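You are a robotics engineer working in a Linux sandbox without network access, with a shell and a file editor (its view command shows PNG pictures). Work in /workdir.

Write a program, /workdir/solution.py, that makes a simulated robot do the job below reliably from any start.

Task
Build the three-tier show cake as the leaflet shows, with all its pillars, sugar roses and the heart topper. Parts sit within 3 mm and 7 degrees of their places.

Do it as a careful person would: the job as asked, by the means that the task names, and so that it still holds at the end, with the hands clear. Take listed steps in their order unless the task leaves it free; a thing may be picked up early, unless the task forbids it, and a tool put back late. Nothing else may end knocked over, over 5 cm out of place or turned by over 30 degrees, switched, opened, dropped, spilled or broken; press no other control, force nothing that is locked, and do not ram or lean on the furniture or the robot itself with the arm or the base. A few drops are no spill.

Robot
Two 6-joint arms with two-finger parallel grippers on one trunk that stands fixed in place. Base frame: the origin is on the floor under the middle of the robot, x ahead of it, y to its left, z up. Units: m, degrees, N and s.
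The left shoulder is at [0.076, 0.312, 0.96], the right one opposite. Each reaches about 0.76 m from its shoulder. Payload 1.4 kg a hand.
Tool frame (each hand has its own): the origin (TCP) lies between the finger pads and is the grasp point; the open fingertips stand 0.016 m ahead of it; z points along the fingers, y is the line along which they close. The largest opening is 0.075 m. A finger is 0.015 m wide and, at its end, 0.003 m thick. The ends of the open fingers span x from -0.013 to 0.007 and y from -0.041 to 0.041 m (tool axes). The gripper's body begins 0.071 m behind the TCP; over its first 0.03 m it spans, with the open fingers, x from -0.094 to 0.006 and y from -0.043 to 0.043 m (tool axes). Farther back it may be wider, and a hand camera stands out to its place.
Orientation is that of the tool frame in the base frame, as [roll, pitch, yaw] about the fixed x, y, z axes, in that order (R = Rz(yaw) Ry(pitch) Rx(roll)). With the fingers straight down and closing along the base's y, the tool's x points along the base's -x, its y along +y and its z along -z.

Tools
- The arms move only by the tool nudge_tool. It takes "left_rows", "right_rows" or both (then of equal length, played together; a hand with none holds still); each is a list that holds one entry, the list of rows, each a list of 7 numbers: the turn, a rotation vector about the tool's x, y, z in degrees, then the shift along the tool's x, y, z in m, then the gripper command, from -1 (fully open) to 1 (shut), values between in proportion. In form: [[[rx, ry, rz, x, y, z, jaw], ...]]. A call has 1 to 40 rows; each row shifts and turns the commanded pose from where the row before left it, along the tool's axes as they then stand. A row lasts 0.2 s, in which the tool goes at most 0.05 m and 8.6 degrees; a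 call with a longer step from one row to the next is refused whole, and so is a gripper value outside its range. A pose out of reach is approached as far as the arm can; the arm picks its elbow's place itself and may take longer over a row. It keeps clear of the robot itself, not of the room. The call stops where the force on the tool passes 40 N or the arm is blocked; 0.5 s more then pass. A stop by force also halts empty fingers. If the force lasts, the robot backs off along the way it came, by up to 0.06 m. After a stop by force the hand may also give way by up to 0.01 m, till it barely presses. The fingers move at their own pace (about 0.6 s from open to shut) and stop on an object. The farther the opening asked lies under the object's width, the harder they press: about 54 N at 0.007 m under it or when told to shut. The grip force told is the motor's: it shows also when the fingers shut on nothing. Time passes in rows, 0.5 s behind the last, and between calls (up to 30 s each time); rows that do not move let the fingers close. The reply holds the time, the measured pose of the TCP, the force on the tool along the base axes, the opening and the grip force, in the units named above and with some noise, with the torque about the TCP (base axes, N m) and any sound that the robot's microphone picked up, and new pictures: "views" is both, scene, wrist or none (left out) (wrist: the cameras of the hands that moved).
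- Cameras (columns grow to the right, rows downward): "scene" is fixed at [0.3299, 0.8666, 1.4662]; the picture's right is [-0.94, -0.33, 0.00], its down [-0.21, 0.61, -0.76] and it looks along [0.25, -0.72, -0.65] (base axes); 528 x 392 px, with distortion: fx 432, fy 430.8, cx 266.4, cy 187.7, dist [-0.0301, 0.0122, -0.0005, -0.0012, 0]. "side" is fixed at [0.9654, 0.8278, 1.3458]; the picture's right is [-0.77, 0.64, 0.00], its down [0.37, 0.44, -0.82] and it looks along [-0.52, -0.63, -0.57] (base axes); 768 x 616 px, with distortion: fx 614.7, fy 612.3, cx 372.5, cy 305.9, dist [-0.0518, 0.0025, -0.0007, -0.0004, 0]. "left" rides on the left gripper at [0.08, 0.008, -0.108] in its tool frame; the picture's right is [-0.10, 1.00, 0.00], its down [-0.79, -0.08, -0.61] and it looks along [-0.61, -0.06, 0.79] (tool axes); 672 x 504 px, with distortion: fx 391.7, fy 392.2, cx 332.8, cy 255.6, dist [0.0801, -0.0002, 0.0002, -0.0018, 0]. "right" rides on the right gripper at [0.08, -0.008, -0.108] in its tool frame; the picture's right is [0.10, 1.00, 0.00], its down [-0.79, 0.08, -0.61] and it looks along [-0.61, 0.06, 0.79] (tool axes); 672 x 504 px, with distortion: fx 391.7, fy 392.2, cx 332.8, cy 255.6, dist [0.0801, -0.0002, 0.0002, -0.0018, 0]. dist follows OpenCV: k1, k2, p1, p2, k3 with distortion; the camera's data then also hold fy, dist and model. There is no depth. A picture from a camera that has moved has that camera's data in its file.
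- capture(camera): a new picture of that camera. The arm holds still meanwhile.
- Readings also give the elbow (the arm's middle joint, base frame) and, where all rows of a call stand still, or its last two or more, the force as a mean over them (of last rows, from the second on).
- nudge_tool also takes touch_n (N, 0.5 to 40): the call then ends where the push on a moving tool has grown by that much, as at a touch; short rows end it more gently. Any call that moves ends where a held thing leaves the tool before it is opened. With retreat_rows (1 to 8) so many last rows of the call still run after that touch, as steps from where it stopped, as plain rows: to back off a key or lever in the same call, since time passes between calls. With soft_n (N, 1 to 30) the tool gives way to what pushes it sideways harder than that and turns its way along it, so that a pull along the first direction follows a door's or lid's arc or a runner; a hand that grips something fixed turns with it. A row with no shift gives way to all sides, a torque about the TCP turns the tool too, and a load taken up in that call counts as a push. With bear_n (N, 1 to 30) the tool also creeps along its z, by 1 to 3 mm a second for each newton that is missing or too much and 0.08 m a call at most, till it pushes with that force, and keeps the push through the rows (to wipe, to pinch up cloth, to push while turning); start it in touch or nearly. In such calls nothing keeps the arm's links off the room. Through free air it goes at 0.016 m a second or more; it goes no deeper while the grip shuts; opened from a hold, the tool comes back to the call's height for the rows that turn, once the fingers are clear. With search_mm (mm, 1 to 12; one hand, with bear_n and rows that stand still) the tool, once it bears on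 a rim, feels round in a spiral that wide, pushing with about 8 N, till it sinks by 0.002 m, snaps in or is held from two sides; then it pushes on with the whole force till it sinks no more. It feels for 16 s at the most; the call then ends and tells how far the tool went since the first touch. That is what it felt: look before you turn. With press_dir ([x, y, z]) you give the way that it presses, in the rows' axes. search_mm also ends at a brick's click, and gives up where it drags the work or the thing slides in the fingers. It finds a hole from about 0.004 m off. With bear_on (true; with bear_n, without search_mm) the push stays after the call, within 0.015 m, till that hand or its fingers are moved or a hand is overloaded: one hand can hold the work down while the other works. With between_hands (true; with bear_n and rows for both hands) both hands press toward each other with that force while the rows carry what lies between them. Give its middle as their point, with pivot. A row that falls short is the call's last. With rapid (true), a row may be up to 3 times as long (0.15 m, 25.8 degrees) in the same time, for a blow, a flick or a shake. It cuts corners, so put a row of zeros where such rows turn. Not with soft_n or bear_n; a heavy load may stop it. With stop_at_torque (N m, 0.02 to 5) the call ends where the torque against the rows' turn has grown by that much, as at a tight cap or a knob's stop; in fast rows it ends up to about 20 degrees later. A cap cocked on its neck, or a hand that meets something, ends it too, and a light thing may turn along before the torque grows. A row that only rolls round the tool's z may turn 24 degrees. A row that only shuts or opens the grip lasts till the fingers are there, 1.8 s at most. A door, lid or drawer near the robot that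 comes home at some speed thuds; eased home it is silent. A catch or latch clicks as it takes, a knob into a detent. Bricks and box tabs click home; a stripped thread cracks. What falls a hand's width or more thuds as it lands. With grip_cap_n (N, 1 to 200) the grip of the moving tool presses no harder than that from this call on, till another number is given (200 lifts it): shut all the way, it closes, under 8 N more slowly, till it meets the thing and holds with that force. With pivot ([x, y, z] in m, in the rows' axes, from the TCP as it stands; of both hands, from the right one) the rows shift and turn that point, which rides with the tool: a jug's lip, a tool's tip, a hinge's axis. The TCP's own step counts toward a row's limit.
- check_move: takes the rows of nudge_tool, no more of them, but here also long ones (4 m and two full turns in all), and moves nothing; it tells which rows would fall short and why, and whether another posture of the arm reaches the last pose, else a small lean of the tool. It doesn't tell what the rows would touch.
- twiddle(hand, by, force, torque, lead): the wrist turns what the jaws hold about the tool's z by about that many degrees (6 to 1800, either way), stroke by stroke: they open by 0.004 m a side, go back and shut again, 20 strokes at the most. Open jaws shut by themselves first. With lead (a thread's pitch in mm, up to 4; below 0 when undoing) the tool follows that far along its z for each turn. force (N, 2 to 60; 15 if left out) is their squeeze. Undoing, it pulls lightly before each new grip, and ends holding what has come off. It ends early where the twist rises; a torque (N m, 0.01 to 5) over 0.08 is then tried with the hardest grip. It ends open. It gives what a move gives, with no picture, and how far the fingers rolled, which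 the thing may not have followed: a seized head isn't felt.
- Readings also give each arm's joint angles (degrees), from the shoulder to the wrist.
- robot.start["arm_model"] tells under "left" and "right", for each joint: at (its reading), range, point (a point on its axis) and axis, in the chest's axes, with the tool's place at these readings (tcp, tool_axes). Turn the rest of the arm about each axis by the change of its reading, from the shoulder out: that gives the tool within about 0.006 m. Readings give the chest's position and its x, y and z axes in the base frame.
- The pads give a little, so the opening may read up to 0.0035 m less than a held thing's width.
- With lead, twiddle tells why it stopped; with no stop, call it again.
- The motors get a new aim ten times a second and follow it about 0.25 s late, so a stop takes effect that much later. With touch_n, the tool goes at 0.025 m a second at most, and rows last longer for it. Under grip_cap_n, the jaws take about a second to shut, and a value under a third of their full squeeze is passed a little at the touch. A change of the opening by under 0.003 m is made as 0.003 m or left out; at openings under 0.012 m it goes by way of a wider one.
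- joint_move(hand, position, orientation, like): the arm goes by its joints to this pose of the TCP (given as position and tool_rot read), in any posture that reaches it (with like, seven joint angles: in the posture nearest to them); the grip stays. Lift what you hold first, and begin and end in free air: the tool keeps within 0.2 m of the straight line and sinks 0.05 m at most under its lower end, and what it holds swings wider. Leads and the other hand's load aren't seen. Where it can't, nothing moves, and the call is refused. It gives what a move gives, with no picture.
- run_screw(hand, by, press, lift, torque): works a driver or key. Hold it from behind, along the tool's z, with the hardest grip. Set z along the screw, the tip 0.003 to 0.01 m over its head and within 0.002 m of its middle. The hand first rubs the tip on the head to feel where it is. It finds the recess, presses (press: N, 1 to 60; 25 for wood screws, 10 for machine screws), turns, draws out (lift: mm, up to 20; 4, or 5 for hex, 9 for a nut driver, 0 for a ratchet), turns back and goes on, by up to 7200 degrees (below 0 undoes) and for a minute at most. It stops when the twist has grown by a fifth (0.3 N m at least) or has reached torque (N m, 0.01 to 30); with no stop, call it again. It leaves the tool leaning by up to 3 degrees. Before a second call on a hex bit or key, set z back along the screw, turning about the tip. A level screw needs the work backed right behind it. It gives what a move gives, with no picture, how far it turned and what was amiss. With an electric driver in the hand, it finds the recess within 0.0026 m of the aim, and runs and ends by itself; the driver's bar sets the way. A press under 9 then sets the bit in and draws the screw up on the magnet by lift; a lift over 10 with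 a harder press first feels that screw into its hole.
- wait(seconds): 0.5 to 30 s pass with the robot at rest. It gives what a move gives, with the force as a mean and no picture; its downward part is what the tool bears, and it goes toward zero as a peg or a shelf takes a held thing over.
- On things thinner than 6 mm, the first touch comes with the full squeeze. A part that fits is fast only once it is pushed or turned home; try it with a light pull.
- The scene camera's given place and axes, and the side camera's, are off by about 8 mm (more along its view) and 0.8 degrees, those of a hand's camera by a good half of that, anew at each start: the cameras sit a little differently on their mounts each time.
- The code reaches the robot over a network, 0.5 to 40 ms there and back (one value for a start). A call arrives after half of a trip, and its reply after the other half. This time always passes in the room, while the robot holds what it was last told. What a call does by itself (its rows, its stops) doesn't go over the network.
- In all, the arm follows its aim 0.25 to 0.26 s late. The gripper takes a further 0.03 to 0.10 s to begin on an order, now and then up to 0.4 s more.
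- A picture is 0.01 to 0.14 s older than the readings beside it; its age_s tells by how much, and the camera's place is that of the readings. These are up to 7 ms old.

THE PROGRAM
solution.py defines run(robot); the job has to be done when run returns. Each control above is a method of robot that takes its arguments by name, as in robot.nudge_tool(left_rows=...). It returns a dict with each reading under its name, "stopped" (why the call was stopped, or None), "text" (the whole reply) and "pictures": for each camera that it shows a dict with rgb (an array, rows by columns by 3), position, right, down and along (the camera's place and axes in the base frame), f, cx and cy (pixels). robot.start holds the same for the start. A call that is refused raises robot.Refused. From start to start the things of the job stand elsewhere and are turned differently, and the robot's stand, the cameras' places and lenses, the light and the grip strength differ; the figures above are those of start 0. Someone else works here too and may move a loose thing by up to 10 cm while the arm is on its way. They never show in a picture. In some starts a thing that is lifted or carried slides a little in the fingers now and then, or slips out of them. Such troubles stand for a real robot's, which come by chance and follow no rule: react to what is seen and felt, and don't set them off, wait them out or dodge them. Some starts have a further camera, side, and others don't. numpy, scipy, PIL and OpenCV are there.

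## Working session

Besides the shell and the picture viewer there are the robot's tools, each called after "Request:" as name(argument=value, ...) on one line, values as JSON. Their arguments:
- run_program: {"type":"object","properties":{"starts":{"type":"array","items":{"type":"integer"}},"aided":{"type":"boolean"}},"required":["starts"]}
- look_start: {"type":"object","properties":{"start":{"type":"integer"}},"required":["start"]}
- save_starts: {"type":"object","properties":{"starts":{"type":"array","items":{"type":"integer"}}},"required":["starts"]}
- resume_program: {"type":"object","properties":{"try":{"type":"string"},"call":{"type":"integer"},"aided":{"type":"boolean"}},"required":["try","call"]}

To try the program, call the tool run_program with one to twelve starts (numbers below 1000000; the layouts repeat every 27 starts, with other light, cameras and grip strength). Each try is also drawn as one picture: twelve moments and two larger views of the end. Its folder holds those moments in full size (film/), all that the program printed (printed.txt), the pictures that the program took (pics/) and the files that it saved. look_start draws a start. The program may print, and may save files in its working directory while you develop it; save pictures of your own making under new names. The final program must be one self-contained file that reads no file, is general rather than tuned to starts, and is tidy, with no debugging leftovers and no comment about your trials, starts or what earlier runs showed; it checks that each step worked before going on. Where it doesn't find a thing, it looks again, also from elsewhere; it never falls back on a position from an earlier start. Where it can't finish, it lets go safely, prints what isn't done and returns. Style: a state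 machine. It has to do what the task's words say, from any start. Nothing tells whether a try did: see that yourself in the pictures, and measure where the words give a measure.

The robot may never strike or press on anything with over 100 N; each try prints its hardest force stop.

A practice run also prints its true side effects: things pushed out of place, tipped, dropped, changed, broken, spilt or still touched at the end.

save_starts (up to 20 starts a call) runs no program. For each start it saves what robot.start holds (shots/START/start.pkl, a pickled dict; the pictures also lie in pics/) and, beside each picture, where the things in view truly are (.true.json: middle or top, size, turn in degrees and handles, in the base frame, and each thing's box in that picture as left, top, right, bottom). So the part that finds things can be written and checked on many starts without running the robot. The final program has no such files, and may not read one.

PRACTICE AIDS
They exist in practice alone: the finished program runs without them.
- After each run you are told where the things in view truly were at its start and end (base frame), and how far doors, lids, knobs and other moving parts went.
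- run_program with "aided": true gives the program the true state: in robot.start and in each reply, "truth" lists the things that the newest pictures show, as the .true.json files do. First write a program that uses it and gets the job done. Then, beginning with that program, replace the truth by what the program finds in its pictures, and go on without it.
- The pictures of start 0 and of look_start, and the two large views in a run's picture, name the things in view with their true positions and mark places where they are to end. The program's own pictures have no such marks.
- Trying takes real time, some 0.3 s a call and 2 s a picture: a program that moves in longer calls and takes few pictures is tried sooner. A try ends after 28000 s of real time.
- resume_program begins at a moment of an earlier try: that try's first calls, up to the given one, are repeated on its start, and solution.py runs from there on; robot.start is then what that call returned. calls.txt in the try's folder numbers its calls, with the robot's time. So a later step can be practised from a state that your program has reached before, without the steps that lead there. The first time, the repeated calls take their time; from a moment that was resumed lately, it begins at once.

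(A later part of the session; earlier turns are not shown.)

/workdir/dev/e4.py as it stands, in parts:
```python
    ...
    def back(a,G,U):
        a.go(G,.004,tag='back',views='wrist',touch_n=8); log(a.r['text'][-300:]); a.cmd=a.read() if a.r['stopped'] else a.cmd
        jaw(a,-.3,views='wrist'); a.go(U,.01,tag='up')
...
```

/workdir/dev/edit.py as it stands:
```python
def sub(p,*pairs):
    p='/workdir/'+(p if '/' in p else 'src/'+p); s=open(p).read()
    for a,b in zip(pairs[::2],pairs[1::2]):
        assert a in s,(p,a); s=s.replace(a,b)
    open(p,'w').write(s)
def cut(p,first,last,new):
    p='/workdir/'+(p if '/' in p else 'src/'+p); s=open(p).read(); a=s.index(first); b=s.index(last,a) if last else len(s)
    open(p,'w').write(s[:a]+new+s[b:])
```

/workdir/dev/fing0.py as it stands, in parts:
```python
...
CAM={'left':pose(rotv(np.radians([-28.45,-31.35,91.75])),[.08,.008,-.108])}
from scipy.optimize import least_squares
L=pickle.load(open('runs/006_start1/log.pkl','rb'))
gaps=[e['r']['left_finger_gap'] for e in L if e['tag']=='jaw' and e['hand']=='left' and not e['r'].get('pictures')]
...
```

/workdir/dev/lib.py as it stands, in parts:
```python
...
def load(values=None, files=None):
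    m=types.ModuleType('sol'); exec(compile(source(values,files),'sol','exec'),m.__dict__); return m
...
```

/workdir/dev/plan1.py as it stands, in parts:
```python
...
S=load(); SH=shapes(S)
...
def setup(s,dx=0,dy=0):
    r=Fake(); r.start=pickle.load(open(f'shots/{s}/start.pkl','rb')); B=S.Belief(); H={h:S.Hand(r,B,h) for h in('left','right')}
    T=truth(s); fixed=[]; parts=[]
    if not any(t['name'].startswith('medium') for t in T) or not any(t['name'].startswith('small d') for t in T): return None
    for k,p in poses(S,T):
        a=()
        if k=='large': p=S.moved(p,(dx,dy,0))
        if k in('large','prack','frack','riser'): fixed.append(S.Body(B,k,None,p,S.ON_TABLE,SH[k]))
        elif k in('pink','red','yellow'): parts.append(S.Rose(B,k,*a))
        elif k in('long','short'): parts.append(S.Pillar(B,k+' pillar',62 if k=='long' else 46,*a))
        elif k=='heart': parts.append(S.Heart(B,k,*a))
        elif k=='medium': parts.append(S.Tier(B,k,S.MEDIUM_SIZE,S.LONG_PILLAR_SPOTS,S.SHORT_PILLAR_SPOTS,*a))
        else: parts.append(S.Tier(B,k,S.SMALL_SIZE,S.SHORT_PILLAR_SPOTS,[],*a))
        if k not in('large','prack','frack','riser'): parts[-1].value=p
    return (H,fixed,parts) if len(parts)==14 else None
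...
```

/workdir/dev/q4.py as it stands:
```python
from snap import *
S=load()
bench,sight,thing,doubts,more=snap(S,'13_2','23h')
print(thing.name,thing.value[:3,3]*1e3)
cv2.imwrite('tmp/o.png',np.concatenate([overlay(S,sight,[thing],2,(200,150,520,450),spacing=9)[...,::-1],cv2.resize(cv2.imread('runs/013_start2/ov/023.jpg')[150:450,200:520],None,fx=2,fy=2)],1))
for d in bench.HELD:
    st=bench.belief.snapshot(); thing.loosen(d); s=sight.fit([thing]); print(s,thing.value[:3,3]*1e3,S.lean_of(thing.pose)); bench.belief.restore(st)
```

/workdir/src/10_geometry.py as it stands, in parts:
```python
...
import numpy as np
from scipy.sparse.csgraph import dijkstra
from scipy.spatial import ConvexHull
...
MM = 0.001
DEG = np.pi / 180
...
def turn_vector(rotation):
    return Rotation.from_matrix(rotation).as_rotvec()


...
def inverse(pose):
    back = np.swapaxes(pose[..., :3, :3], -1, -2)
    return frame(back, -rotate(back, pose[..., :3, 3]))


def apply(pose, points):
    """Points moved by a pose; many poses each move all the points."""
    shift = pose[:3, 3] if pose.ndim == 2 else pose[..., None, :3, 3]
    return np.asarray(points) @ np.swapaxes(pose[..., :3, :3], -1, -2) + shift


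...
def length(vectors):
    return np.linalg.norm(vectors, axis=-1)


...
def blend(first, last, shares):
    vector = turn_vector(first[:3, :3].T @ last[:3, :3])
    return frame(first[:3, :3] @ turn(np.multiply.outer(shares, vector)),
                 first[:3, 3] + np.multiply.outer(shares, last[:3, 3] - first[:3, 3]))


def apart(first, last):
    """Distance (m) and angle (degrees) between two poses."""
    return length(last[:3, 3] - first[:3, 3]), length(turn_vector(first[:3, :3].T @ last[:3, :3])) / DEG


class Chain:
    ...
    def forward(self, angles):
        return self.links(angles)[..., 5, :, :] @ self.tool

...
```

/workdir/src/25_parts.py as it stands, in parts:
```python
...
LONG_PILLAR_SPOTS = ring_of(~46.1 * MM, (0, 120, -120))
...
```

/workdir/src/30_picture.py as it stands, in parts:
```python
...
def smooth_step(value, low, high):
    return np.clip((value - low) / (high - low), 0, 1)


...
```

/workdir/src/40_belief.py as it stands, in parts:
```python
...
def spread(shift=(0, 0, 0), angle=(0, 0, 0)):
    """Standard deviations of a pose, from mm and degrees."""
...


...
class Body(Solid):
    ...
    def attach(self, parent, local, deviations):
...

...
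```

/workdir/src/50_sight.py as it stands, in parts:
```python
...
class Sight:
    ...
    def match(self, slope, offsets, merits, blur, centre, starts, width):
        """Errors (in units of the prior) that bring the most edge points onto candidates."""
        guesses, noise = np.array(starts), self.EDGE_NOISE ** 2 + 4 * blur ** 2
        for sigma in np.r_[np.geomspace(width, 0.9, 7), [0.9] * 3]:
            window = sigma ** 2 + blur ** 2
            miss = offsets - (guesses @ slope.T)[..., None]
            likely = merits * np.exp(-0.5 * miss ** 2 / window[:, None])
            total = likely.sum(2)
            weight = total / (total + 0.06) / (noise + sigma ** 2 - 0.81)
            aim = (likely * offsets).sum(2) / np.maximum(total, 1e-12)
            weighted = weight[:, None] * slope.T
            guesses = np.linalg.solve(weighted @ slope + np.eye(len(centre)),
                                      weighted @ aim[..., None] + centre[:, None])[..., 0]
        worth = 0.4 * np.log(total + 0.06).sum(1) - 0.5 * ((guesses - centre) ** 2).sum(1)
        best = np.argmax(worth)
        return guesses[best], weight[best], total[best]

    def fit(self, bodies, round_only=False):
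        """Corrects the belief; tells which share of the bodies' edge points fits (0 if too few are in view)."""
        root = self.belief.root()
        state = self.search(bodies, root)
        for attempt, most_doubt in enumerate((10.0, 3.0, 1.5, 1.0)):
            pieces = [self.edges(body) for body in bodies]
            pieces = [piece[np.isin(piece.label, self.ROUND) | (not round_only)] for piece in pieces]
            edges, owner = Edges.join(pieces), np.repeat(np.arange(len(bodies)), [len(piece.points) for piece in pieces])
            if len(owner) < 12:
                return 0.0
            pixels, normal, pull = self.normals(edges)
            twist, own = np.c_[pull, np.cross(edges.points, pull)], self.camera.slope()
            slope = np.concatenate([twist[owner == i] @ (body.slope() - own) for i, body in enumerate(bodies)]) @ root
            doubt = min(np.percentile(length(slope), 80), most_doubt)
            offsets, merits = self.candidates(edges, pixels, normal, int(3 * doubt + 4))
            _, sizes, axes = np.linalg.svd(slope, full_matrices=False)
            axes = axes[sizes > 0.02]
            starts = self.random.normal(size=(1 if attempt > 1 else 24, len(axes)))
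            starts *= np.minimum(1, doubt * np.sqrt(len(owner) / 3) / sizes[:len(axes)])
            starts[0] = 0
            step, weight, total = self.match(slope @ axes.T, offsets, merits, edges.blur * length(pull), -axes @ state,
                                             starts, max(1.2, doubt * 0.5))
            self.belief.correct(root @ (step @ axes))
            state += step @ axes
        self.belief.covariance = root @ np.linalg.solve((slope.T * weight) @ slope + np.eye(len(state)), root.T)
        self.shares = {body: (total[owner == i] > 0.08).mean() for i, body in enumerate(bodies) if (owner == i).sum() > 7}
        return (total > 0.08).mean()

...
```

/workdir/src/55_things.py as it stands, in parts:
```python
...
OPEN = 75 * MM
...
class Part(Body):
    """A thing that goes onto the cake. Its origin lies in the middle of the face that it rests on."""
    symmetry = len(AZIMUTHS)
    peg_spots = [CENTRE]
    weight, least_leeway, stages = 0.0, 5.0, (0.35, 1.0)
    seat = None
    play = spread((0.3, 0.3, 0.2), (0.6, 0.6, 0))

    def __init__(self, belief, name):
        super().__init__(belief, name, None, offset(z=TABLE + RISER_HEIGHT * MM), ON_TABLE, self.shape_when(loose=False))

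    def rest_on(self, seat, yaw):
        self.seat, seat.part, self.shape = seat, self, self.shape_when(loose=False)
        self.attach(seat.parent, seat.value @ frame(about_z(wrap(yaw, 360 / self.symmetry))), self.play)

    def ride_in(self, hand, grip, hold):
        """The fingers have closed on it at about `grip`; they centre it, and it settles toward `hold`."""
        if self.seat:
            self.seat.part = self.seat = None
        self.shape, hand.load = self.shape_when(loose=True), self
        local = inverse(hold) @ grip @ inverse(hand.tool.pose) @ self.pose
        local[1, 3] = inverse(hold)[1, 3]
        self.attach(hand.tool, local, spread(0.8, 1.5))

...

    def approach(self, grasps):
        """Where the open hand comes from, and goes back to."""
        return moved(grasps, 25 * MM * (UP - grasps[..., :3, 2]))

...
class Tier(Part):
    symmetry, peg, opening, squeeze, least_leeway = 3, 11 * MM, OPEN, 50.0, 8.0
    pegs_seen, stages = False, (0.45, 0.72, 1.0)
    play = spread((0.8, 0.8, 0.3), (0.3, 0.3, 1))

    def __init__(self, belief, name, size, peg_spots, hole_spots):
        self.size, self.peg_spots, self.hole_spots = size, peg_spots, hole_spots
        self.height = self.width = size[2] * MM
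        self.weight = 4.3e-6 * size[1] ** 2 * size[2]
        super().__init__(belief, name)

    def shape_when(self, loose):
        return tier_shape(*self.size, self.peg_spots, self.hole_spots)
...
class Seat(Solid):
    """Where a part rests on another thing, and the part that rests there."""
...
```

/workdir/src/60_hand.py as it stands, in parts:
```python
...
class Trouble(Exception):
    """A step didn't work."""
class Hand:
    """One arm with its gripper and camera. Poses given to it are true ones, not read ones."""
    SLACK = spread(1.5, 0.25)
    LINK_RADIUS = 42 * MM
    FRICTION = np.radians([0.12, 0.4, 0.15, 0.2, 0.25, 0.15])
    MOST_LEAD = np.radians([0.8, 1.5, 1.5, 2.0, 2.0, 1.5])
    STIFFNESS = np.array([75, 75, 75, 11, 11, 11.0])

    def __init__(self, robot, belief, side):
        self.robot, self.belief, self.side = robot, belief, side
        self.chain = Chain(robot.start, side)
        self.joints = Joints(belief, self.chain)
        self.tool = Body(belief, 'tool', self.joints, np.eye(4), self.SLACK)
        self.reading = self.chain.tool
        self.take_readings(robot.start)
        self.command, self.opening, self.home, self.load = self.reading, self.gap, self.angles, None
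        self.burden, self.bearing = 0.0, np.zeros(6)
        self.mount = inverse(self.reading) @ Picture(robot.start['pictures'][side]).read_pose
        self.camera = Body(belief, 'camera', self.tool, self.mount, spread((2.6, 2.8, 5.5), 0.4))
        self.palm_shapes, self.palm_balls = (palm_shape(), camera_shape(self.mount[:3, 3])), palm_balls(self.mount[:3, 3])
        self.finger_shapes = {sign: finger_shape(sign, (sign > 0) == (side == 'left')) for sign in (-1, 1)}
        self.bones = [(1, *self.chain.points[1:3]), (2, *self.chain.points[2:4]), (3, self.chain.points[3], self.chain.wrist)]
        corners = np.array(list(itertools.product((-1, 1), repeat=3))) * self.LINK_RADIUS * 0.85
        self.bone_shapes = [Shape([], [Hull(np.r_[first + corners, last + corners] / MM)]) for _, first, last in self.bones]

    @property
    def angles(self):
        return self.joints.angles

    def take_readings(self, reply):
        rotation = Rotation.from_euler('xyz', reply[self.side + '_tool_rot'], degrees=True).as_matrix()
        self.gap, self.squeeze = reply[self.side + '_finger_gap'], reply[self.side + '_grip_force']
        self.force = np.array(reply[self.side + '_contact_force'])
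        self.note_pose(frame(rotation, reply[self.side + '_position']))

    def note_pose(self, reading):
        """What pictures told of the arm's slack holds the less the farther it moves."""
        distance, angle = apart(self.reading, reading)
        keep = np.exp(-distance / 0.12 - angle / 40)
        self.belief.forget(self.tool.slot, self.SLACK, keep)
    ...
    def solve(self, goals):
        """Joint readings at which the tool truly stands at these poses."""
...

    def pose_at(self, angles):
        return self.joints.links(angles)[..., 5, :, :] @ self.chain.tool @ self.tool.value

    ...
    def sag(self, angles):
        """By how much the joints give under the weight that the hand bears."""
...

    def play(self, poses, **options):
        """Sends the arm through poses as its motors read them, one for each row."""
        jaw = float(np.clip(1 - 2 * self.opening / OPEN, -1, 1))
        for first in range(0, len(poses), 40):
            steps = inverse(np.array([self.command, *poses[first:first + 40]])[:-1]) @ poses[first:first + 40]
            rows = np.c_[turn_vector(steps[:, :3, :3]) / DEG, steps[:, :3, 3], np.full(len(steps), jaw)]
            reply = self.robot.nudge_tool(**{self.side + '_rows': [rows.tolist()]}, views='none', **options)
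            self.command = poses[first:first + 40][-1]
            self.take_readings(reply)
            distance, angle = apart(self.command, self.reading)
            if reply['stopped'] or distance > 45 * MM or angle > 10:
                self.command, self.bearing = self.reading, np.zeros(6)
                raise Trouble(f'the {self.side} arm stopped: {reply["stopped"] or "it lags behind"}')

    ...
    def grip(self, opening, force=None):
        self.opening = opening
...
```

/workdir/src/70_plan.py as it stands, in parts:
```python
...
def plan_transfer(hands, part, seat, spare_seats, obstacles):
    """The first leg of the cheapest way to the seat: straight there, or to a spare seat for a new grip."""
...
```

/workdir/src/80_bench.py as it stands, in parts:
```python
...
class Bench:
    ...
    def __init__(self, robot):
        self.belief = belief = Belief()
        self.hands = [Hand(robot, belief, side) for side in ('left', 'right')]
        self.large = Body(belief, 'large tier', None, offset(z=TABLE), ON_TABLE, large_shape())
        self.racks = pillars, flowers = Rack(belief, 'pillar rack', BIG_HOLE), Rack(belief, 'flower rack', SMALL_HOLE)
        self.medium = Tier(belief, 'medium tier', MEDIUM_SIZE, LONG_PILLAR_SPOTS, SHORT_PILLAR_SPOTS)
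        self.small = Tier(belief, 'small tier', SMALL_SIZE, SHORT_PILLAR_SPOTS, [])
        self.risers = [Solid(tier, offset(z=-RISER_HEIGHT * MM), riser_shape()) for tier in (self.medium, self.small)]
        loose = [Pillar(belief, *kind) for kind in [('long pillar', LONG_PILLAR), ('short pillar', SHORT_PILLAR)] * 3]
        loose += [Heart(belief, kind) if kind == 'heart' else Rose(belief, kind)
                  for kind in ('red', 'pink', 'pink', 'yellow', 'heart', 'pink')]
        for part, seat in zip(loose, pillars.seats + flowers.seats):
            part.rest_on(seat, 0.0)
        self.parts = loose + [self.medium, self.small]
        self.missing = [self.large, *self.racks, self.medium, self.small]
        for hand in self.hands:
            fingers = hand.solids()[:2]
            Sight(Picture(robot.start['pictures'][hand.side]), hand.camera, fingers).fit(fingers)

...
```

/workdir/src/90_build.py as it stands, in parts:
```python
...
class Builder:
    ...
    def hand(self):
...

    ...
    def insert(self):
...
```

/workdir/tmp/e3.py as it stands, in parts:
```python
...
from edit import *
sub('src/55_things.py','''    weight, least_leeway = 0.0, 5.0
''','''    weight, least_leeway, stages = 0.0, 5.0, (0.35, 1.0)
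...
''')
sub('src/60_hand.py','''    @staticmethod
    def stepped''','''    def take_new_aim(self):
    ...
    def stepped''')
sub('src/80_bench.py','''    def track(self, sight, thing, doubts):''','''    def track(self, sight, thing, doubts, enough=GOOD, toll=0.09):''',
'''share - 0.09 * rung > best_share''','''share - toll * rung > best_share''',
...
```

View /workdir/tmp/o.png

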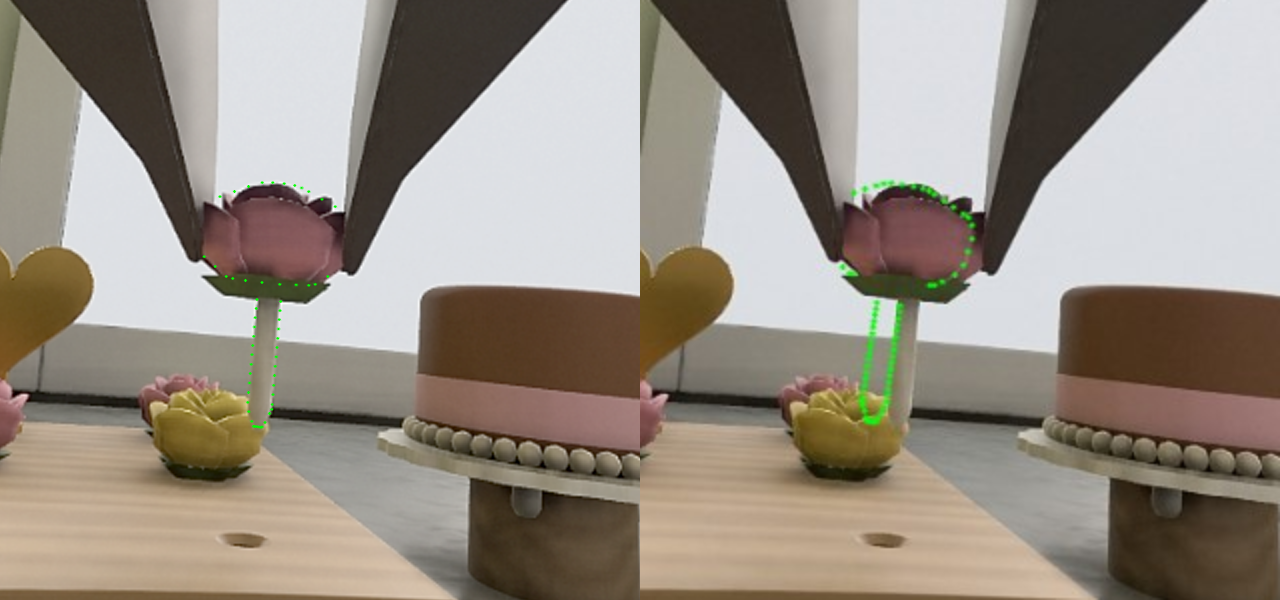

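```bash
cd /workdir && cat src/20_shapes* | head -200; cat src/25_parts*
```

```text
# ---------------------------------------------------------------- shapes

class Edges:
    """Points on the edges that a camera can see of a shape, with the material on either side."""
    FIELDS = ('points', 'along', 'outward', 'inner', 'outer', 'blur', 'label')

    def __init__(self, points, along, outward, inner, outer, blur, label):
        count = len(points)
        self.points, self.along, self.outward = points, along, outward
        self.inner, self.outer, self.blur, self.label = (
            np.broadcast_to(value, count) for value in (inner, outer, blur, label))

    def __getitem__(self, keep):
        return Edges(*(getattr(self, name)[keep] for name in self.FIELDS))

    def placed(self, pose):
        rotation = pose[:3, :3]
        return Edges(apply(pose, self.points), self.along @ rotation.T, self.outward @ rotation.T,
                     self.inner, self.outer, self.blur, self.label)

    @staticmethod
    def join(pieces):
        pieces = [Edges(*[np.zeros((0, 3))] * 3, '', '', 1.0, '')] + pieces
        return Edges(*(np.concatenate([getattr(piece, name) for piece in pieces]) for name in Edges.FIELDS))


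class Lathe:
    """A surface of revolution about a vertical axis.

    The profile lists (radius, height, material of the band that follows) in mm, with the solid to
    its left. `blur` tells how far the real outline strays from it, in mm.
    """

    def __init__(self, label, profile, centre=(0.0, 0.0), blur=0.0):
        self.label, self.blur, self.density = label, blur * MM, 2 if label == 'peg' else 1
        self.centre = np.array([*centre, 0.0])
        self.profile = np.array([row[:2] for row in profile]) * MM
        self.materials = [row[2] for row in profile[:-1]]
        self.slopes = unit(np.diff(self.profile, axis=0))
        self.normals = self.slopes[:, ::-1] * [1, -1]

    def edges(self, eye, spacing):
        eye = eye - self.centre
        pieces = [self.rim(i, eye, spacing) for i in range(1, len(self.materials))]
        pieces += [self.limbs(i, eye, spacing / self.density) for i in range(len(self.materials))]
        return [piece for piece in pieces if piece is not None]

    def rim(self, i, eye, spacing):
        """The parts of a corner of the profile that show as an outline or a change of colour."""
        (radius, height), below, above = self.profile[i], self.materials[i - 1], self.materials[i]
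        count = int(np.clip(2 * np.pi * radius / spacing, 14, 150))
        angle = np.arange(count) * 2 * np.pi / count
        radial = np.c_[np.cos(angle), np.sin(angle), np.zeros(count)]
        view = np.c_[radial @ eye - radius, np.full(count, eye[2] - height)]
        first, second = view @ self.normals[i - 1] > 0, view @ self.normals[i] > 0
        convex = self.slopes[i] @ self.normals[i - 1] < 0
        outline = (first != second) & convex
        border = first & second & (below != above)
        inner, outer = np.where(first, below, above), np.where(border, above, '')
        keep = (outline | border) & (inner != '') & ~(border & (outer == ''))
        if not keep.any():
            return None
        out = np.where(outline[:, None], self.normals[i - 1] + self.normals[i], self.slopes[i - 1] + self.slopes[i])
        away = np.where(first[:, None], self.slopes[i - 1], -self.slopes[i])
        out = unit(np.where(outline[:, None], unit(out) * 0.01 + away, out))
        return Edges(self.centre + radius * radial + height * UP, np.cross(UP, radial),
                     out[:, :1] * radial + out[:, 1:] * UP, inner, outer, self.blur, self.label)[keep]

    def limbs(self, i, eye, spacing):
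        """The two straight outlines of one band."""
        (radius, height), normal = self.profile[i], self.normals[i]
        width = length(self.profile[i + 1] - self.profile[i])
        count = int(width / spacing + 0.3)
        if normal[0] < 0.3 or not count or not self.materials[i]:
            return None
        cosine = (radius - (eye[2] - height) * normal[1] / normal[0]) / max(np.hypot(*eye[:2]), 1e-6)
        if abs(cosine) > 0.95:
            return None
        angle = np.arctan2(eye[1], eye[0]) + np.repeat([-1, 1], count) * np.arccos(cosine)
        radial = np.c_[np.cos(angle), np.sin(angle), np.zeros(2 * count)]
        spots = self.profile[i] + np.tile((np.arange(count) + 0.5) / count, 2)[:, None] * width * self.slopes[i]
        return Edges(self.centre + spots[:, :1] * radial + spots[:, 1:] * UP,
                     self.slopes[i, 0] * radial + self.slopes[i, 1] * UP, normal[0] * radial + normal[1] * UP,
                     self.materials[i], '', self.blur, self.label)


class Hole:
    """A chamfered hole in a level face: the radii of its mouth and bore and the chamfer's depth, in mm."""

    def __init__(self, label, centre, height, size, material):
        self.label, self.material = label, material
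        self.centre = np.array([*centre, height * MM])
        self.mouth, self.bore, self.depth = np.array(size) * MM

    def edges(self, eye, spacing):
        eye = eye - self.centre
        if eye[2] < 0.08 * np.linalg.norm(eye):
            return []
        pieces = []
        for radius, depth in ((self.mouth, 0.0), (self.bore, self.depth)):
            count = int(np.clip(3 * np.pi * radius / spacing, 8, 24))
            radial = np.c_[ring_of(1.0, np.arange(count) * 360 / count), np.zeros(count)]
            points = radius * radial - depth * UP
            exits = points + (eye - points) * depth / (eye[2] + depth)
            shows = np.linalg.norm(exits, axis=1) < self.mouth + (-0.3 * MM if depth else MM)
            pieces.append(Edges(points + self.centre, np.cross(UP, radial), -radial, self.material, 'dark', 0.0, self.label)[shows])
        return pieces


def spaced(corners, spacing):
    """Evenly spaced points along a line through the corners, and its direction at each."""
    steps = np.diff(corners, axis=0)
    marks = np.r_[0, np.cumsum(np.linalg.norm(steps, axis=1))]
    count = max(2, int(marks[-1] / spacing))
    spots = (np.arange(count) + 0.5) / count * marks[-1]
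    index = np.searchsorted(marks, spots) - 1
    along = unit(steps)[index]
    return corners[index] + along * (spots - marks[index])[:, None], along


class Wire:
    """An outline given by its corners (mm) and the direction that leads off the solid."""

    def __init__(self, label, corners, outward, material):
        self.label, self.corners, self.material = label, np.array(corners) * MM, material
        self.outward = np.array(outward, float)

    def edges(self, eye, spacing):
        points, along = spaced(self.corners, spacing)
        return [Edges(points, along, np.broadcast_to(self.outward, points.shape), self.material, '', 0.0, self.label)]


class Slab:
    """A flat outline (mm, counter-clockwise) in the xy plane of `pose`, drawn out along its z."""

    def __init__(self, label, outline, thickness, material, pose=np.eye(4), blur=0.0):
        self.label, self.material, self.pose, self.blur = label, material, pose, blur * MM
        self.corners = np.c_[np.array(outline + outline[:1]) * MM, np.zeros(len(outline) + 1)]
        self.thickness = thickness * MM

    def edges(self, eye, spacing):
        eye = apply(inverse(self.pose), eye)
        points, along = spaced(self.corners, spacing)
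        outward = np.cross(along, UP)
        wall = ((eye - points) * outward).sum(1) > 0
        pieces = []
        for height, sign in ((0.0, -1), (self.thickness, 1)):
            face = (eye[2] - height) * sign > 0
            away = np.where(wall[:, None], sign * UP, outward)
            piece = Edges(points + height * UP, along, away, self.material, '', self.blur, self.label)
            pieces.append(piece[wall != face].placed(self.pose))
        return pieces


class Hull:
    """A convex solid (corners in mm) that hides what lies behind it and that the arms keep clear of."""

    def __init__(self, corners):
        hull = ConvexHull(np.array(corners) * MM)
        self.corners = hull.points[hull.vertices]
        self.planes = np.unique(hull.equations.round(6), axis=0)
        self.middle = (self.corners.min(0) + self.corners.max(0)) / 2
        self.radius = length(self.corners - self.middle).max()

    @staticmethod
    def drum(radius, low, high, centre=(0.0, 0.0)):
        sides = ring_of(radius, np.arange(0, 360, 15 if radius > 20 else 45))
        return Hull([(x + centre[0] / MM, y + centre[1] / MM, z) for x, y in sides for z in (low, high)])

    @staticmethod
    def box(*spans):
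        return Hull(list(itertools.product(*spans)))

    def distance(self, points):
        return (points @ self.planes[:, :3].T + self.planes[:, 3]).max(-1)

    def hides(self, eye, points, grow):
        """Whether the solid, grown by `grow`, lies between the eye and each point."""
        height = self.planes[:, :3] @ eye + self.planes[:, 3] - grow
        rate = (points - eye) @ self.planes[:, :3].T
        crossing = -height / np.where(np.abs(rate) < 1e-12, 1e-12, rate)
        enter = np.where(rate < 0, crossing, 0).max(1)
        return enter < np.minimum(np.where(rate >= 0, crossing, 1).min(1), 1)


class Shape:
    def __init__(self, surfaces, hulls):
        self.surfaces, self.hulls = surfaces, hulls

    def edges(self, eye, spacing):
        edges = Edges.join([piece for surface in self.surfaces for piece in surface.edges(eye, spacing)])
        hidden = np.zeros(len(edges.points), bool)
        for hull in self.hulls:
            hidden |= hull.hides(eye, edges.points + 4 * MM * unit(eye - edges.points), -0.8 * MM)
        return edges[~hidden]


# ---------------------------------------------------------------- the kit (mm)

SMALL_HOLE, BIG_HOLE, SOCKET = (4.5, 2.6, 1.9), (7.1, 5.1, 1.9), (7.3, 4.2, 3.2)
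LARGE_HEIGHT, MEDIUM_HEIGHT, SMALL_HEIGHT, RACK_HEIGHT, RISER_HEIGHT = 87.0, 66.0, 56.0, 36.0, 36.0
LONG_PILLAR, SHORT_PILLAR = 62.0, 46.0
MEDIUM_SIZE, SMALL_SIZE = (~81.2, ~68.0, MEDIUM_HEIGHT), (~56.5, ~44.6, SMALL_HEIGHT)
CENTRE = (0.0, 0.0)
LONG_PILLAR_SPOTS = ring_of(~46.1 * MM, (0, 120, -120))
SHORT_PILLAR_SPOTS = ring_of(~33.9 * MM, (0, 120, -120))
ROSE_SPOTS = ring_of(~78.1 * MM, (60, -60, 180))
RACK_SPOTS = [(x * MM, y * MM) for x in (-58, 0, 58) for y in (28, -28)]


def icing(radius, base, top):
    """Profile of a cake with its ribbon."""
    round_edge = [(radius - ~6.6 * (1 - np.cos(a)), top - ~4.2 * (1 - np.sin(a)), 'cake') for a in np.linspace(0, np.pi / 2, 5)]
    return [(radius + 0.6, base + 4, 'cake'), (radius + 0.6, base + ~6.7, 'pink'), (radius + 0.6, base + ~20.9, 'cake'), *round_edge, (0, top, '')]


def cake_hull(radius, base, top):
    return Hull([(x, y, z) for r, z in ((radius, base), (radius, top - 4), (radius - 4, top))
                 for x, y in ring_of(r, range(0, 360, 15))])


def large_shape():
    board, radius = ~12.9, ~99.6
    drum = [(0, 0, ''), (~124.2, 0, 'gold'), (~124.6, board - 1.5, 'gold'), (~123.3, board, 'gold'), (0, board, '')]
    surfaces = [Lathe('board', drum), Lathe('cake', icing(radius, board, LARGE_HEIGHT))]
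    surfaces += [Hole('hole', spot, LARGE_HEIGHT, SMALL_HOLE, 'cake') for spot in [CENTRE] + ROSE_SPOTS]
    surfaces += [Hole('hole', spot, LARGE_HEIGHT, BIG_HOLE, 'cake') for spot in LONG_PILLAR_SPOTS]
    return Shape(surfaces, [Hull.drum(125, 0, board), cake_hull(radius, board, LARGE_HEIGHT)])


def tier_shape(plate, radius, height, peg_spots, hole_spots):
    """A tier on its plate, with the pegs under it; heights count from the plate's underside."""
    thick = ~5.2
    peg = [(0, -11, 'white'), (~1.4, -11, 'white'), (~4.1, ~-9.7, 'white'), (~3.9, 0, '')]
    surfaces = [Lathe('plate', [(0, 0, 'white'), (plate, 0, 'white'), (plate, thick, 'white'), (0, thick, '')], blur=1.0),
                Lathe('cake', icing(radius, thick, height)), Hole('hole', CENTRE, height, SMALL_HOLE, 'cake')]
    surfaces += [Hole('hole', spot, height, BIG_HOLE, 'cake') for spot in hole_spots]
    surfaces += [Lathe('peg', peg, spot) for spot in peg_spots]
    return Shape(surfaces, [Hull.drum(plate + 1, 0, thick), cake_hull(radius, thick, height)])


def riser_shape():
    return Shape([], [Hull.drum(26, 0, RISER_HEIGHT)])


def rack_shape(hole, empty):
    x, y = ~84.5, ~53.7
    outline = [(-x, -y), (x, -y), (x, y), (-x, y)]
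    surfaces = [Slab('rack', outline, RACK_HEIGHT, 'wood')]
    surfaces += [Hole('hole', spot, RACK_HEIGHT, hole, 'wood') for spot in empty]
    return Shape(surfaces, [Hull.box((-x, x), (-y, y), (0, RACK_HEIGHT))])


def pillar_shape(height, loose):
    """Heights count from the flange that it stands on; the peg shows only while it is loose."""
    flange, shaft, peg = ~11.8, ~8.6, ~5.0
    rows = [(0, 0), (flange, 0), (flange, ~3.6), (~10.5, ~5.6), (shaft, ~9.8), (~8.3, height - ~8.7),
            (flange, height - ~3.3), (flange, height), (0, height)]
    surfaces = [Lathe('body', [(*row, 'white') for row in rows]), Hole('socket', CENTRE, height, SOCKET, 'white')]
    if loose:
        surfaces.append(Lathe('peg', [(*row, 'white') for row in ((0, -26), (~3.0, -26), (peg, ~-22.5), (peg, 0))]))
    return Shape(surfaces, [Hull.drum(flange, 0, 3.5), Hull.drum(shaft, 0, height), Hull.drum(flange, height - 4, height)])


def pin(material):
    return Lathe('peg', [(*row, material) for row in ((0, -22), (~0.8, -22), (~2.1, ~-19.0), (~2.1, 0))])


def rose_shape(colour, width, loose):
    rows = width / 26 * np.array([(0, 2.5), (~8.0, ~2.8), (~12.1, ~5.9), (~13.5, ~13.2), (~12.4, ~15.4), (~4.6, ~19.4), (0, 18.5)])
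    surfaces = [Lathe('bloom', [(*row, colour) for row in rows], blur=width / 26)] + [pin('white')] * loose
    bloom = Hull([(x, y, z) for r, z in rows[1:-1] for x, y in ring_of(r, range(0, 360, 45))])
    return Shape(surfaces, [bloom, Hull.drum(0.42 * width, -1.5, 1.5)])


def heart_shape(loose):
    """The heart stands in the plane x = 0."""
    t = np.linspace(2 * np.pi, 0, 40, endpoint=False)
    outline = list(zip(~23.6 * np.sin(t) ** 3,
                       ~37.4 + ~1.48 * (13 * np.cos(t) - 5 * np.cos(2 * t) - 2 * np.cos(3 * t) - np.cos(4 * t))))
    thick = ~5.4
    upright = frame(np.array([[0, 0, 1.0], [1, 0, 0], [0, 1, 0]]), (-thick / 2 * MM, 0, 0))
    foot = [(*row, 'gold') for row in ((0, 0), (~8.8, 0), (~8.8, ~1.6), (~2.4, ~3.7), (~2.6, 14))]
    surfaces = [Slab('heart', outline, thick, 'gold', upright), Lathe('foot', foot)] + [pin('gold')] * loose
    plate = Hull([(x, y, z) for y, z in outline for x in (-thick / 2, thick / 2)])
    return Shape(surfaces, [plate, Hull.drum(9, 0, 3)])


def finger_shape(side, barred):
    """A finger whose pad lies in the plane y = 0 and whose back faces `side` (1 or -1) along y."""
    back = [(~5.6, ~3.4, ~12.0), (~5.9, ~7.5, ~-12.1), (~5.8, ~23.6, ~-50.3), (~3.1, ~25.6, ~-61.5)]
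    far = [(~-5.2, ~-0.0, ~14.4), (~-18.1, ~0.1, ~1.2), (~-48.7, ~2.2, ~-32.7)]
    flip = np.array([1.0, side, 1.0])
    surfaces = [Wire('back', back[:3 + barred] * flip, (0, side, 0.3), 'finger'), Wire('far', far * flip, (-1, -side, 1), 'finger'),
                Wire('tip', [(6, 0.7, ~14.3), (6, 2.5, ~14.7)] * flip, (0, 0, 1), 'finger')]
    if barred:
        surfaces.append(Wire('bar', [(7, -20, ~-64.5), (7, -3, ~-64.5)] * flip, (0, 0, 1), 'finger'))
    waist = [(7, 0, -12), (7, 7.5, -12), (-30, 0, -12), (-30, 7.5, -12)]
    blade = Hull((waist + [(6, 0, 15.5), (6, 3, 15.5), (-6, 0, 15.5), (-6, 3, 15.5)]) * flip)
    root = Hull((waist + [(7, 24, -50), (7, 27, -65), (7, 27, -80), (7, 2, -80), (-64, 2, -50), (-64, 22, -50),
                          (-94, 2, -70), (-94, 22, -70), (-94, 2, -80), (-94, 22, -80)]) * flip)
    return Shape(surfaces, [blade, root])


def palm_shape():
    """The gripper's body and its motor."""
    motor = [(x - 44, y, z) for x, y in ring_of(33, range(0, 360, 45)) for z in (-101, -215)]
    return Shape([], [Hull.box((-94, 7), (-46, 46), (-101, -71)), Hull(motor)])


def camera_shape(place):
    """A hand's camera on its bracket."""
    around = np.array(list(itertools.product((-1, 1), repeat=3)))
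    return Shape([], [Hull(place / MM + (6, 0, -8) + 15 * around),
                      Hull([*(place / MM + 6 * around), *((-20, 0, -135) + 6 * around)])])


def finger_balls():
    """Rows of x, y, z, radius and wanted clearance for a finger whose back faces +y."""
    levels = ((15.5, -6, 0, 3, 2.5), (2, -18, 0, 5, 3), (-12, -30, 0, 7.5, 3), (-31, -47, 1, 16, 3),
              (-50, -64, 2, 24, 3), (-68, -94, 2, 26, 3))
    return np.array([(x, y, z, 0, need) for z, far, pad, back, need in levels
                     for x in np.linspace(far, 6.5, 2 + int(-far / 17)) for y in (pad, back)]) * MM


def on_finger(points, margin):
    """Whether points (in the tool's axes) lie within a margin of a finger's outline, as seen along y."""
    across, back = points[..., 0], 15.5 * MM - points[..., 2]
    return (back > -margin) & (across < 6.5 * MM + margin) & (across + 0.88 * back > -6 * MM - 1.33 * margin)


def palm_balls(camera):
    rows = [(x, y, z, 0, 7) for x in (7, -27, -60, -94) for y in (-43, -14, 14, 43) for z in (-71, -101)]
    rows += [(-44, 0, z, 34, 10) for z in (-120, -155, -190)]
    rows += [(*(camera / MM + (6, 0, -8)), 18, 7), (55, camera[1] / MM, -122, 8, 7), (25, 0, -128, 8, 7)]
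    return np.array(rows) * MM
```

```bash
cd /workdir && cat > dev/plan6.py <<'EOF'
from plan1 import *
for s,X,Y in [(0,.66,.03),(0,.68,.0),(0,.70,.0),(0,.72,0),(0,.74,.0),(0,.72,.08),(0,.50,.03),(0,.47,.03)]:
    H,fixed,parts=setup(s); L=[b for b in fixed if b.name=='large'][0]; F=[b for b in fixed if b.name=='frack'][0]; L.value[:2,3]=X,Y; line=f'{X} {Y}|'
    steps=[('red',(0,0),87)]+[('pink',p,87) for p in S.ROSE_SPOTS]+[('long',p,87) for p in S.LONG_PILLAR_SPOTS]+[('medium',(0,0),149),('yellow',(0,0),215)]+[('short',p,215) for p in S.SHORT_PILLAR_SPOTS]+[('small',(0,0),261),('heart',(0,0),317)]
    for k,spot,z in steps:
        seat=S.Seat(k,L,spot,z); C=[p for p in parts if p.name.startswith(k) and not p.seat]; p=C[0]
        spare=[S.Seat('spare',F,q,36) for q in S.RACK_SPOTS] if k=='heart' else []
        t=S.plan_transfer(H.values(),p,seat,spare,S.ROOM+fixed+[o for o in parts if o is not p])
        tilt=np.degrees(np.arccos(-t.grip[2,2])); line+=f' {k[0]}{t.hand.side[0].upper()}{tilt:.0f}:{t.cost:.0f}'
        p.value=seat.pose; p.seat=seat
    print(line,flush=True)
EOF
timeout 550 python3 -u dev/plan6.py
```

```text
0.66 0.03| rR59:1 pL55:5 pR59:0 pR43:0 lL64:2 lL48:0 lL52:0 mL86:2 yR63:1 sL72:1 sL60:0 sL64:1 sR82:2 hR44:13
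0.68 0.0| rR59:0 pL63:5 pR59:1 pR43:0 lL20:inf lL52:0 lL60:1 mL86:2 yR63:2 sL76:3 sL64:1 sL68:2 sR82:2 hR44:14
0.7 0.0| rR63:1 pL67:6 pR63:1 pR47:0 lL20:inf lL56:0 lL64:1 mL86:3 yL15:inf sL20:inf sL68:1 sR68:7 sR82:2 hL20:inf
0.72 0| rR67:1 pL75:6 pL15:inf pR51:0 lL20:inf lL60:1 lL72:1 mL86:4 yL15:inf sL20:inf sL20:inf sR68:8 sR82:2 hL20:inf
0.74 0.0| rR75:2 pL15:inf pL15:inf pR55:0 lL20:inf lL68:1 lL72:3 mL84:4 yL15:inf sL20:inf sL20:inf sL20:inf sR82:2 hL20:inf
0.72 0.08| rL59:3 pL67:6 pL15:inf pR59:1 lL20:inf lL56:0 lL60:0 mL86:4 yL15:inf sL80:4 sL68:1 sL68:2 sR82:3 hR44:14
0.5 0.03| rR43:0 pR43:1 pR43:0 pR43:0 lL44:0 lL44:0 lL44:0 mL80:5 yR43:0 sL44:0 sL44:0 sL44:0 sR82:4 hR62:4
0.47 0.03| rR43:0 pR43:1 pR43:0 pR43:0 lL44:0 lL44:0 lL44:0 mL80:6 yR43:0 sL44:0 sL44:0 sL44:0 sR82:4 hR59:2
```

```bash
cd /workdir && cp -r src tmp/src_013 && python3 - <<'EOF'
import sys; sys.path.insert(0,'dev')
from edit import *
sub('10_geometry.py',"from scipy.sparse","from scipy.optimize import least_squares\nfrom scipy.sparse")
# ---- hand
sub('60_hand.py',
"""    MOST_LEAD = np.radians([0.8, 1.5, 1.5, 2.0, 2.0, 1.5])
""","""    MOST_LEAD = np.radians([0.8, 1.5, 1.5, 2.0, 2.0, 1.5])
    END_MARGIN = 1.2 * DEG
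""",
"""        self.burden, self.bearing = 0.0, np.zeros(6)
""","""        self.burden, self.bearing, self.bias, self.astray = 0.0, np.zeros(6), np.zeros(6), False
""",
"""        self.gap, self.squeeze = reply[self.side + '_finger_gap'], reply[self.side + '_grip_force']
        self.force = np.array(reply[self.side + '_contact_force'])
""","""        self.gap = reply[self.side + '_finger_gap']
""",
"""    def pose_at(self, angles):""",
'''    def posture(self, goal):
        """Like `solve`, but where a joint would pass its end, the tool leans about what it holds instead."""
        angles, point = self.solve(goal), self.load.value[:3, 3] if self.load else np.zeros(3)

        def miss(trial):
            pose = self.pose_at(trial)
            return np.r_[apply(pose, point) - apply(goal, point), 0.02 * turn_vector(pose[:3, :3] @ goal[:3, :3].T)] / MM

        if np.isfinite(angles).all():
            low, high = np.array(self.range(self.END_MARGIN + 0.8 * DEG)) - self.sag(angles)
            if (np.clip(angles, low, high) == angles).all():
                return angles
            nearest = least_squares(miss, np.clip(angles, low, high), bounds=(low, high))
            if length(nearest.fun) < 4:
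                return nearest.x
        raise Trouble(f'a pose lies out of the {self.side} arm\\'s reach')

    def range(self, margin):
        """The joints' ends, less a margin; the elbow's lower end already has one."""
        return self.chain.low + margin - 6 * DEG * (np.arange(6) == 2), self.chain.high - margin

    def pose_at(self, angles):''')
cut('60_hand.py',"    def play(self, poses",None,'''    def friction(self):
        return self.FRICTION + 0.1 * np.abs(self.bearing)

    def lead(self):
        """How far each joint trails its aim, beyond what the load accounts for."""
        return np.nan_to_num(self.chain.solve(self.command) - self.angles - self.bearing)

    def learn_bias(self, change):
        """A joint that has just moved through free air trails by its friction; the rest of its lead will stay."""
        bias = np.clip(self.lead() - np.sign(change) * self.friction(), -0.7 * self.MOST_LEAD, 0.7 * self.MOST_LEAD)
        self.bias += 0.6 * smooth_step(np.abs(change), 0.08 * DEG, 0.3 * DEG) * (bias - self.bias)

    def aim_for(self, angles):
        return self.chain.forward(np.clip(angles, *self.range(self.END_MARGIN)))

    def play(self, poses, **options):
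        """Sends the arm through poses as its motors read them, one for each row."""
        jaw = float(np.clip(1 - 2 * self.opening / OPEN, -1, 1))
        for first in range(0, len(poses), 40):
            steps = inverse(np.array([self.command, *poses[first:first + 40]])[:-1]) @ poses[first:first + 40]
            rows = np.c_[turn_vector(steps[:, :3, :3]) / DEG, steps[:, :3, 3], np.full(len(steps), jaw)]
            reply = self.robot.nudge_tool(**{self.side + '_rows': [rows.tolist()]}, views='none', **options)
            self.command = poses[first:first + 40][-1]
            self.take_readings(reply)
            distance, angle = apart(self.command, self.reading)
            if reply['stopped'] or distance > 60 * MM or angle > 15 or 'out of reach' in reply['text']:
                self.command, self.bearing, self.astray = self.reading, np.zeros(6), True
                raise Trouble(f'the {self.side} arm stopped: {reply["stopped"] or "it fell short"}')

    def take_new_aim(self):
        """After a stop the arm's aim is unknown; this sets it to where the arm stands."""
        angles, self.astray = self.angles + self.sag(self.angles), False
        aim = self.aim_for(angles)
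        try:
            reply = self.robot.joint_move(hand=self.side, position=aim[:3, 3].tolist(), like=np.insert(angles / DEG, 2, 0).tolist(),
                                          orientation=Rotation.from_matrix(aim[:3, :3]).as_euler('xyz', degrees=True).tolist())
        except self.robot.Refused:
            return
        self.take_readings(reply)
        self.command, self.bearing, self.bias = aim, self.sag(angles), np.zeros(6)

    @staticmethod
    def stepped(first, last, pace, swing=7.0):
        distance, angle = apart(first, last)
        count = int(max(distance / pace, angle / swing)) + 1
        return blend(first, last, np.arange(1, count + 1) / count)

    def follow(self, postures):
        """Moves straight in joint space through the postures."""
        pace, swing = (25 * MM, 6.0) if self.load else (40 * MM, 8.0)
        poses = [self.command]
        for first, last in zip([self.angles, *postures], postures):
            fine = np.linspace(first, last, int(np.abs(last - first).max() / DEG) + 2)
            fine = self.aim_for(fine + self.sag(fine) + self.bias)
            for pose, following in zip(fine[1:], [*fine[2:], None]):
                if following is None or max(np.divide(apart(poses[-1], following), (pace, swing))) > 1:
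                    poses.extend(self.stepped(poses[-1], pose, 45 * MM, 8.4))
        self.bearing = self.sag(last)
        self.play(np.array(poses[1:] + poses[-1:] * 3))
        self.learn_bias((last - first) / 10)

    def slide(self, goal, pace=12 * MM):
        """Moves straight to a pose, leading each joint by as much as its friction holds it back."""
        angles = self.posture(goal)
        way, lead = np.sign(angles - self.angles), self.lead() - self.bias
        needed = way * np.clip(way * lead, self.friction(), self.MOST_LEAD)
        lead += (needed - lead) * smooth_step(np.abs(angles - self.angles), 0.04 * DEG, 0.2 * DEG)
        self.bearing = self.sag(angles)
        aim = self.aim_for(angles + lead + self.bias + self.bearing)
        self.play(np.r_[self.stepped(self.command, aim, pace), [aim] * 2])

    def settle(self, goal, across=0.6 * MM, height=1.2 * MM, pace=12 * MM, rounds=7):
        """Slides through free air again and again until the readings say that the tool is there."""
        goal = self.pose_at(self.posture(goal))
        point = self.load.value[:3, 3] if self.load else np.zeros(3)
        for _ in range(rounds):
            miss, before = apply(goal, point) - apply(self.tool.pose, point), self.angles
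            if length(miss[:2]) < across and abs(miss[2]) < height and apart(goal, self.tool.pose)[1] < 1:
                return
            self.slide(goal, pace)
            self.learn_bias(self.angles - before)

    def grip(self, opening, force=None):
        self.opening = opening
        self.play(np.array([self.command] * (3 if force else 1)), **({'grip_cap_n': force} if force else {}))
''')
# ---- things
sub('55_things.py',
"    weight, least_leeway, stages = 0.0, 5.0, (0.35, 1.0)\n","    weight, least_leeway, stages = 0.0, 5.0, (0.35, 1.0)\n    hover, tolerance = 7 * MM, 1.5 * MM\n",
"    pegs_seen, stages = False, (0.45, 0.72, 1.0)\n","    pegs_seen, stages = False, (0.45, 0.72, 1.0)\n    hover, tolerance = 11 * MM, 2.2 * MM\n",
"    def __init__(self, belief, name, size, peg_spots, hole_spots):\n        self.size, self.peg_spots, self.hole_spots = size, peg_spots, hole_spots",
"    def __init__(self, belief, name, size, weight, peg_spots, hole_spots):\n        self.size, self.weight, self.peg_spots, self.hole_spots = size, weight, peg_spots, hole_spots",
"        self.weight = 4.3e-6 * size[1] ** 2 * size[2]\n","",
"self.attach(hand.tool, local, spread(0.8, 1.5))","self.attach(hand.tool, local, spread((0.8, 0.5, 0.8), 1.5))",
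"""    def approach(self, grasps):
        \"\"\"Where""","""    @property
    def lift(self):
        \"\"\"How high over a seat it travels.\"\"\"
        return self.peg + 2.5 * self.hover

    def approach(self, grasps):
        \"\"\"Where""",
"opening, squeeze, least_leeway = 3, 11 * MM, OPEN, 50.0, 8.0","opening, squeeze, least_leeway = 3, 11 * MM, OPEN, 50.0, 6.0")
sub('80_bench.py',"MEDIUM_SIZE, LONG_PILLAR_SPOTS","MEDIUM_SIZE, 3.0, LONG_PILLAR_SPOTS","SMALL_SIZE, SHORT","SMALL_SIZE, 1.6, SHORT")
sub('dev/plan1.py',"S.MEDIUM_SIZE,","S.MEDIUM_SIZE,3.0,","S.SMALL_SIZE,","S.SMALL_SIZE,1.6,")
# ---- sight: some guesses keep to a narrow window from the start
sub('50_sight.py',
"""        for sigma in np.r_[np.geomspace(width, 0.9, 7), [0.9] * 3]:
            window = sigma ** 2 + blur ** 2
""","""        widths = np.where(np.arange(len(guesses)) % 3 == 1, min(width, 2.0), width)[:, None]
        for sigma in np.r_[np.geomspace(widths, 0.9, 7), [np.full_like(widths, 0.9)] * 3]:
            window = sigma ** 2 + blur ** 2
""","np.exp(-0.5 * miss ** 2 / window[:, None])","np.exp(-0.5 * miss ** 2 / window[..., None])",
"            starts[0] = 0\n","            starts[:2] = 0\n")
EOF
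grep -n "def smooth_step" -A4 src/*.py; cat src/30_picture.py; python3 -u dev/q4.py
```

```text
src/30_picture.py:5:def smooth_step(value, low, high):
src/30_picture.py-6-    return np.clip((value - low) / (high - low), 0, 1)
src/30_picture.py-7-
src/30_picture.py-8-
src/30_picture.py-9-def lookup(image, pixels):


# ---------------------------------------------------------------- pictures

def smooth_step(value, low, high):
    return np.clip((value - low) / (high - low), 0, 1)


def lookup(image, pixels):
    """Interpolated values of an image at an array of (column, row) pairs."""
    flat = np.asarray(pixels, np.float32).reshape(-1, 2)
    padded = np.zeros((-(-max(len(flat), 1) // 1024) * 1024, 2), np.float32)
    padded[:len(flat)] = flat
    values = cv2.remap(image, padded.reshape(-1, 1024, 2), None, cv2.INTER_LINEAR, borderMode=cv2.BORDER_REPLICATE)
    return values.reshape(len(padded), -1)[:len(flat)].reshape(pixels.shape[:-1] + image.shape[2:])


class Picture:
    """One camera picture: its lens, and its colours as brightness, redness and yellowness."""

    def __init__(self, data):
        self.rgb = np.asarray(data['rgb'])
        self.read_pose = frame(orthonormal(np.array([data['right'], data['down'], data['along']]).T), data['position'])
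        self.focal = np.array([data['f'], data.get('fy', data['f'])])
        self.middle = np.array([data['cx'], data['cy']])
        self.lens = np.array(data.get('dist', np.zeros(5)), float)
        self.size = np.array(self.rgb.shape[1::-1])
        rgb = cv2.GaussianBlur(self.rgb.astype(np.float32), (0, 0), 0.7)
        rgb *= self.white_balance(rgb)
        red, green, blue = np.moveaxis(np.log(rgb + 8), 2, 0)
        self.bright, self.red, self.yellow = (red + green + blue) / 3, red - green, green - blue
        root = np.sqrt(rgb + 8)
        self.tone = np.dstack([root.mean(2), 1.5 * (root[..., 0] - root[..., 1]), root[..., 1] - root[..., 2]])
        self.maps = {}

    @staticmethod
    def white_balance(rgb):
        """Gains that make the picture's commonest nearly grey colour neutral."""
        pixels = rgb[::4, ::4].reshape(-1, 3)
        tints = -np.diff(np.log(pixels[(pixels.min(1) > 40) & (pixels.max(1) < 245)]), axis=1)
        tint = np.zeros(2)
        for reach in (0.15, 0.1, 0.07):
            near = np.abs(tints - tint).max(1) < reach
            if near.sum() > 200:
                tint = np.median(tints[near], axis=0)
        return np.exp([-tint[0], 0, tint[1]]).astype(np.float32)

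    def project(self, local):
        """Pixels of points given in the camera's axes."""
        depth = np.maximum(local[..., 2], 0.01)
        x, y = np.clip(local[..., 0] / depth, -2, 2), np.clip(local[..., 1] / depth, -2, 2)
        k1, k2, p1, p2, k3 = self.lens
        r2 = x * x + y * y
        gain = 1 + r2 * (k1 + r2 * (k2 + r2 * k3))
        bent = np.stack([x * gain + 2 * p1 * x * y + p2 * (r2 + 2 * x * x),
                         y * gain + 2 * p2 * x * y + p1 * (r2 + 2 * y * y)], -1)
        return bent * self.focal + self.middle

    def rays(self, pixels):
        """Directions of pixels in the camera's axes."""
        matrix = np.array([[self.focal[0], 0, self.middle[0]], [0, self.focal[1], self.middle[1]], [0, 0, 1]])
        flat = cv2.undistortPoints(np.array(pixels, float).reshape(-1, 1, 2), matrix, self.lens)[:, 0]
        return unit(np.c_[flat, np.ones(len(flat))])

    def holds(self, pixels, margin=4):
        return ((pixels > margin) & (pixels < self.size - 1 - margin)).all(-1)

    def likeness(self, material):
        """How much each pixel looks like a material, from 0 to 1."""
        if material not in self.maps:
            self.maps[material] = self.classify(material).astype(np.float32)
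        return self.maps[material]

    def classify(self, material):
        bright, red, yellow = self.bright, self.red, self.yellow
        if material == 'cake':
            return (smooth_step(red, 0.06, 0.22) * smooth_step(yellow, -0.12, -0.02) * smooth_step(red, 1.1, 0.8)
                    * smooth_step(red - 0.55 * yellow, 0.03, 0.17))
        if material == 'pink':
            return smooth_step(red, 0.12, 0.28) * smooth_step(yellow, 0.1, -0.03) * smooth_step(red, 1.1, 0.8)
        if material == 'red':
            return smooth_step(red, 0.6, 1.0) * smooth_step(yellow, 0.35, 0.1)
        if material == 'yellow':
            return smooth_step(yellow, 0.45, 0.8) * smooth_step(red - 0.2 * yellow, 0.2, 0.05)
        if material == 'gold':
            return smooth_step(yellow, 0.2, 0.9) * smooth_step(red, -0.06, 0.04)
        if material == 'wood':
            return (smooth_step(red, 0.06, 0.16) * smooth_step(yellow - red, -0.05, 0.05)
                    * smooth_step(yellow, 1.0, 0.7) * smooth_step(red, 0.6, 0.45))
        if material == 'dark':
            return smooth_step(cv2.medianBlur(np.uint8(bright * 40), 25) / 40 - bright, 0.05, 0.8)
        grey = smooth_step(np.hypot(red, 0.6 * (yellow - 0.03)), 0.22, 0.1)
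        if material == 'white':
            return grey * (0.5 + 0.5 * smooth_step(bright - cv2.blur(bright, (61, 61)), -0.1, 0.4))
        return grey * (0.5 + 0.5 * smooth_step(bright, 5.0, 3.8))
pink rose [10.78 -0.   15.93]
0.6865671641791045 [11.09  0.02 16.08] 0.5023311352667881
0.6440677966101694 [ 9.25  3.74 18.95] 4.1798653233318905
0.7258064516129032 [ 1.1   4.68 28.56] 14.735299110666782
```

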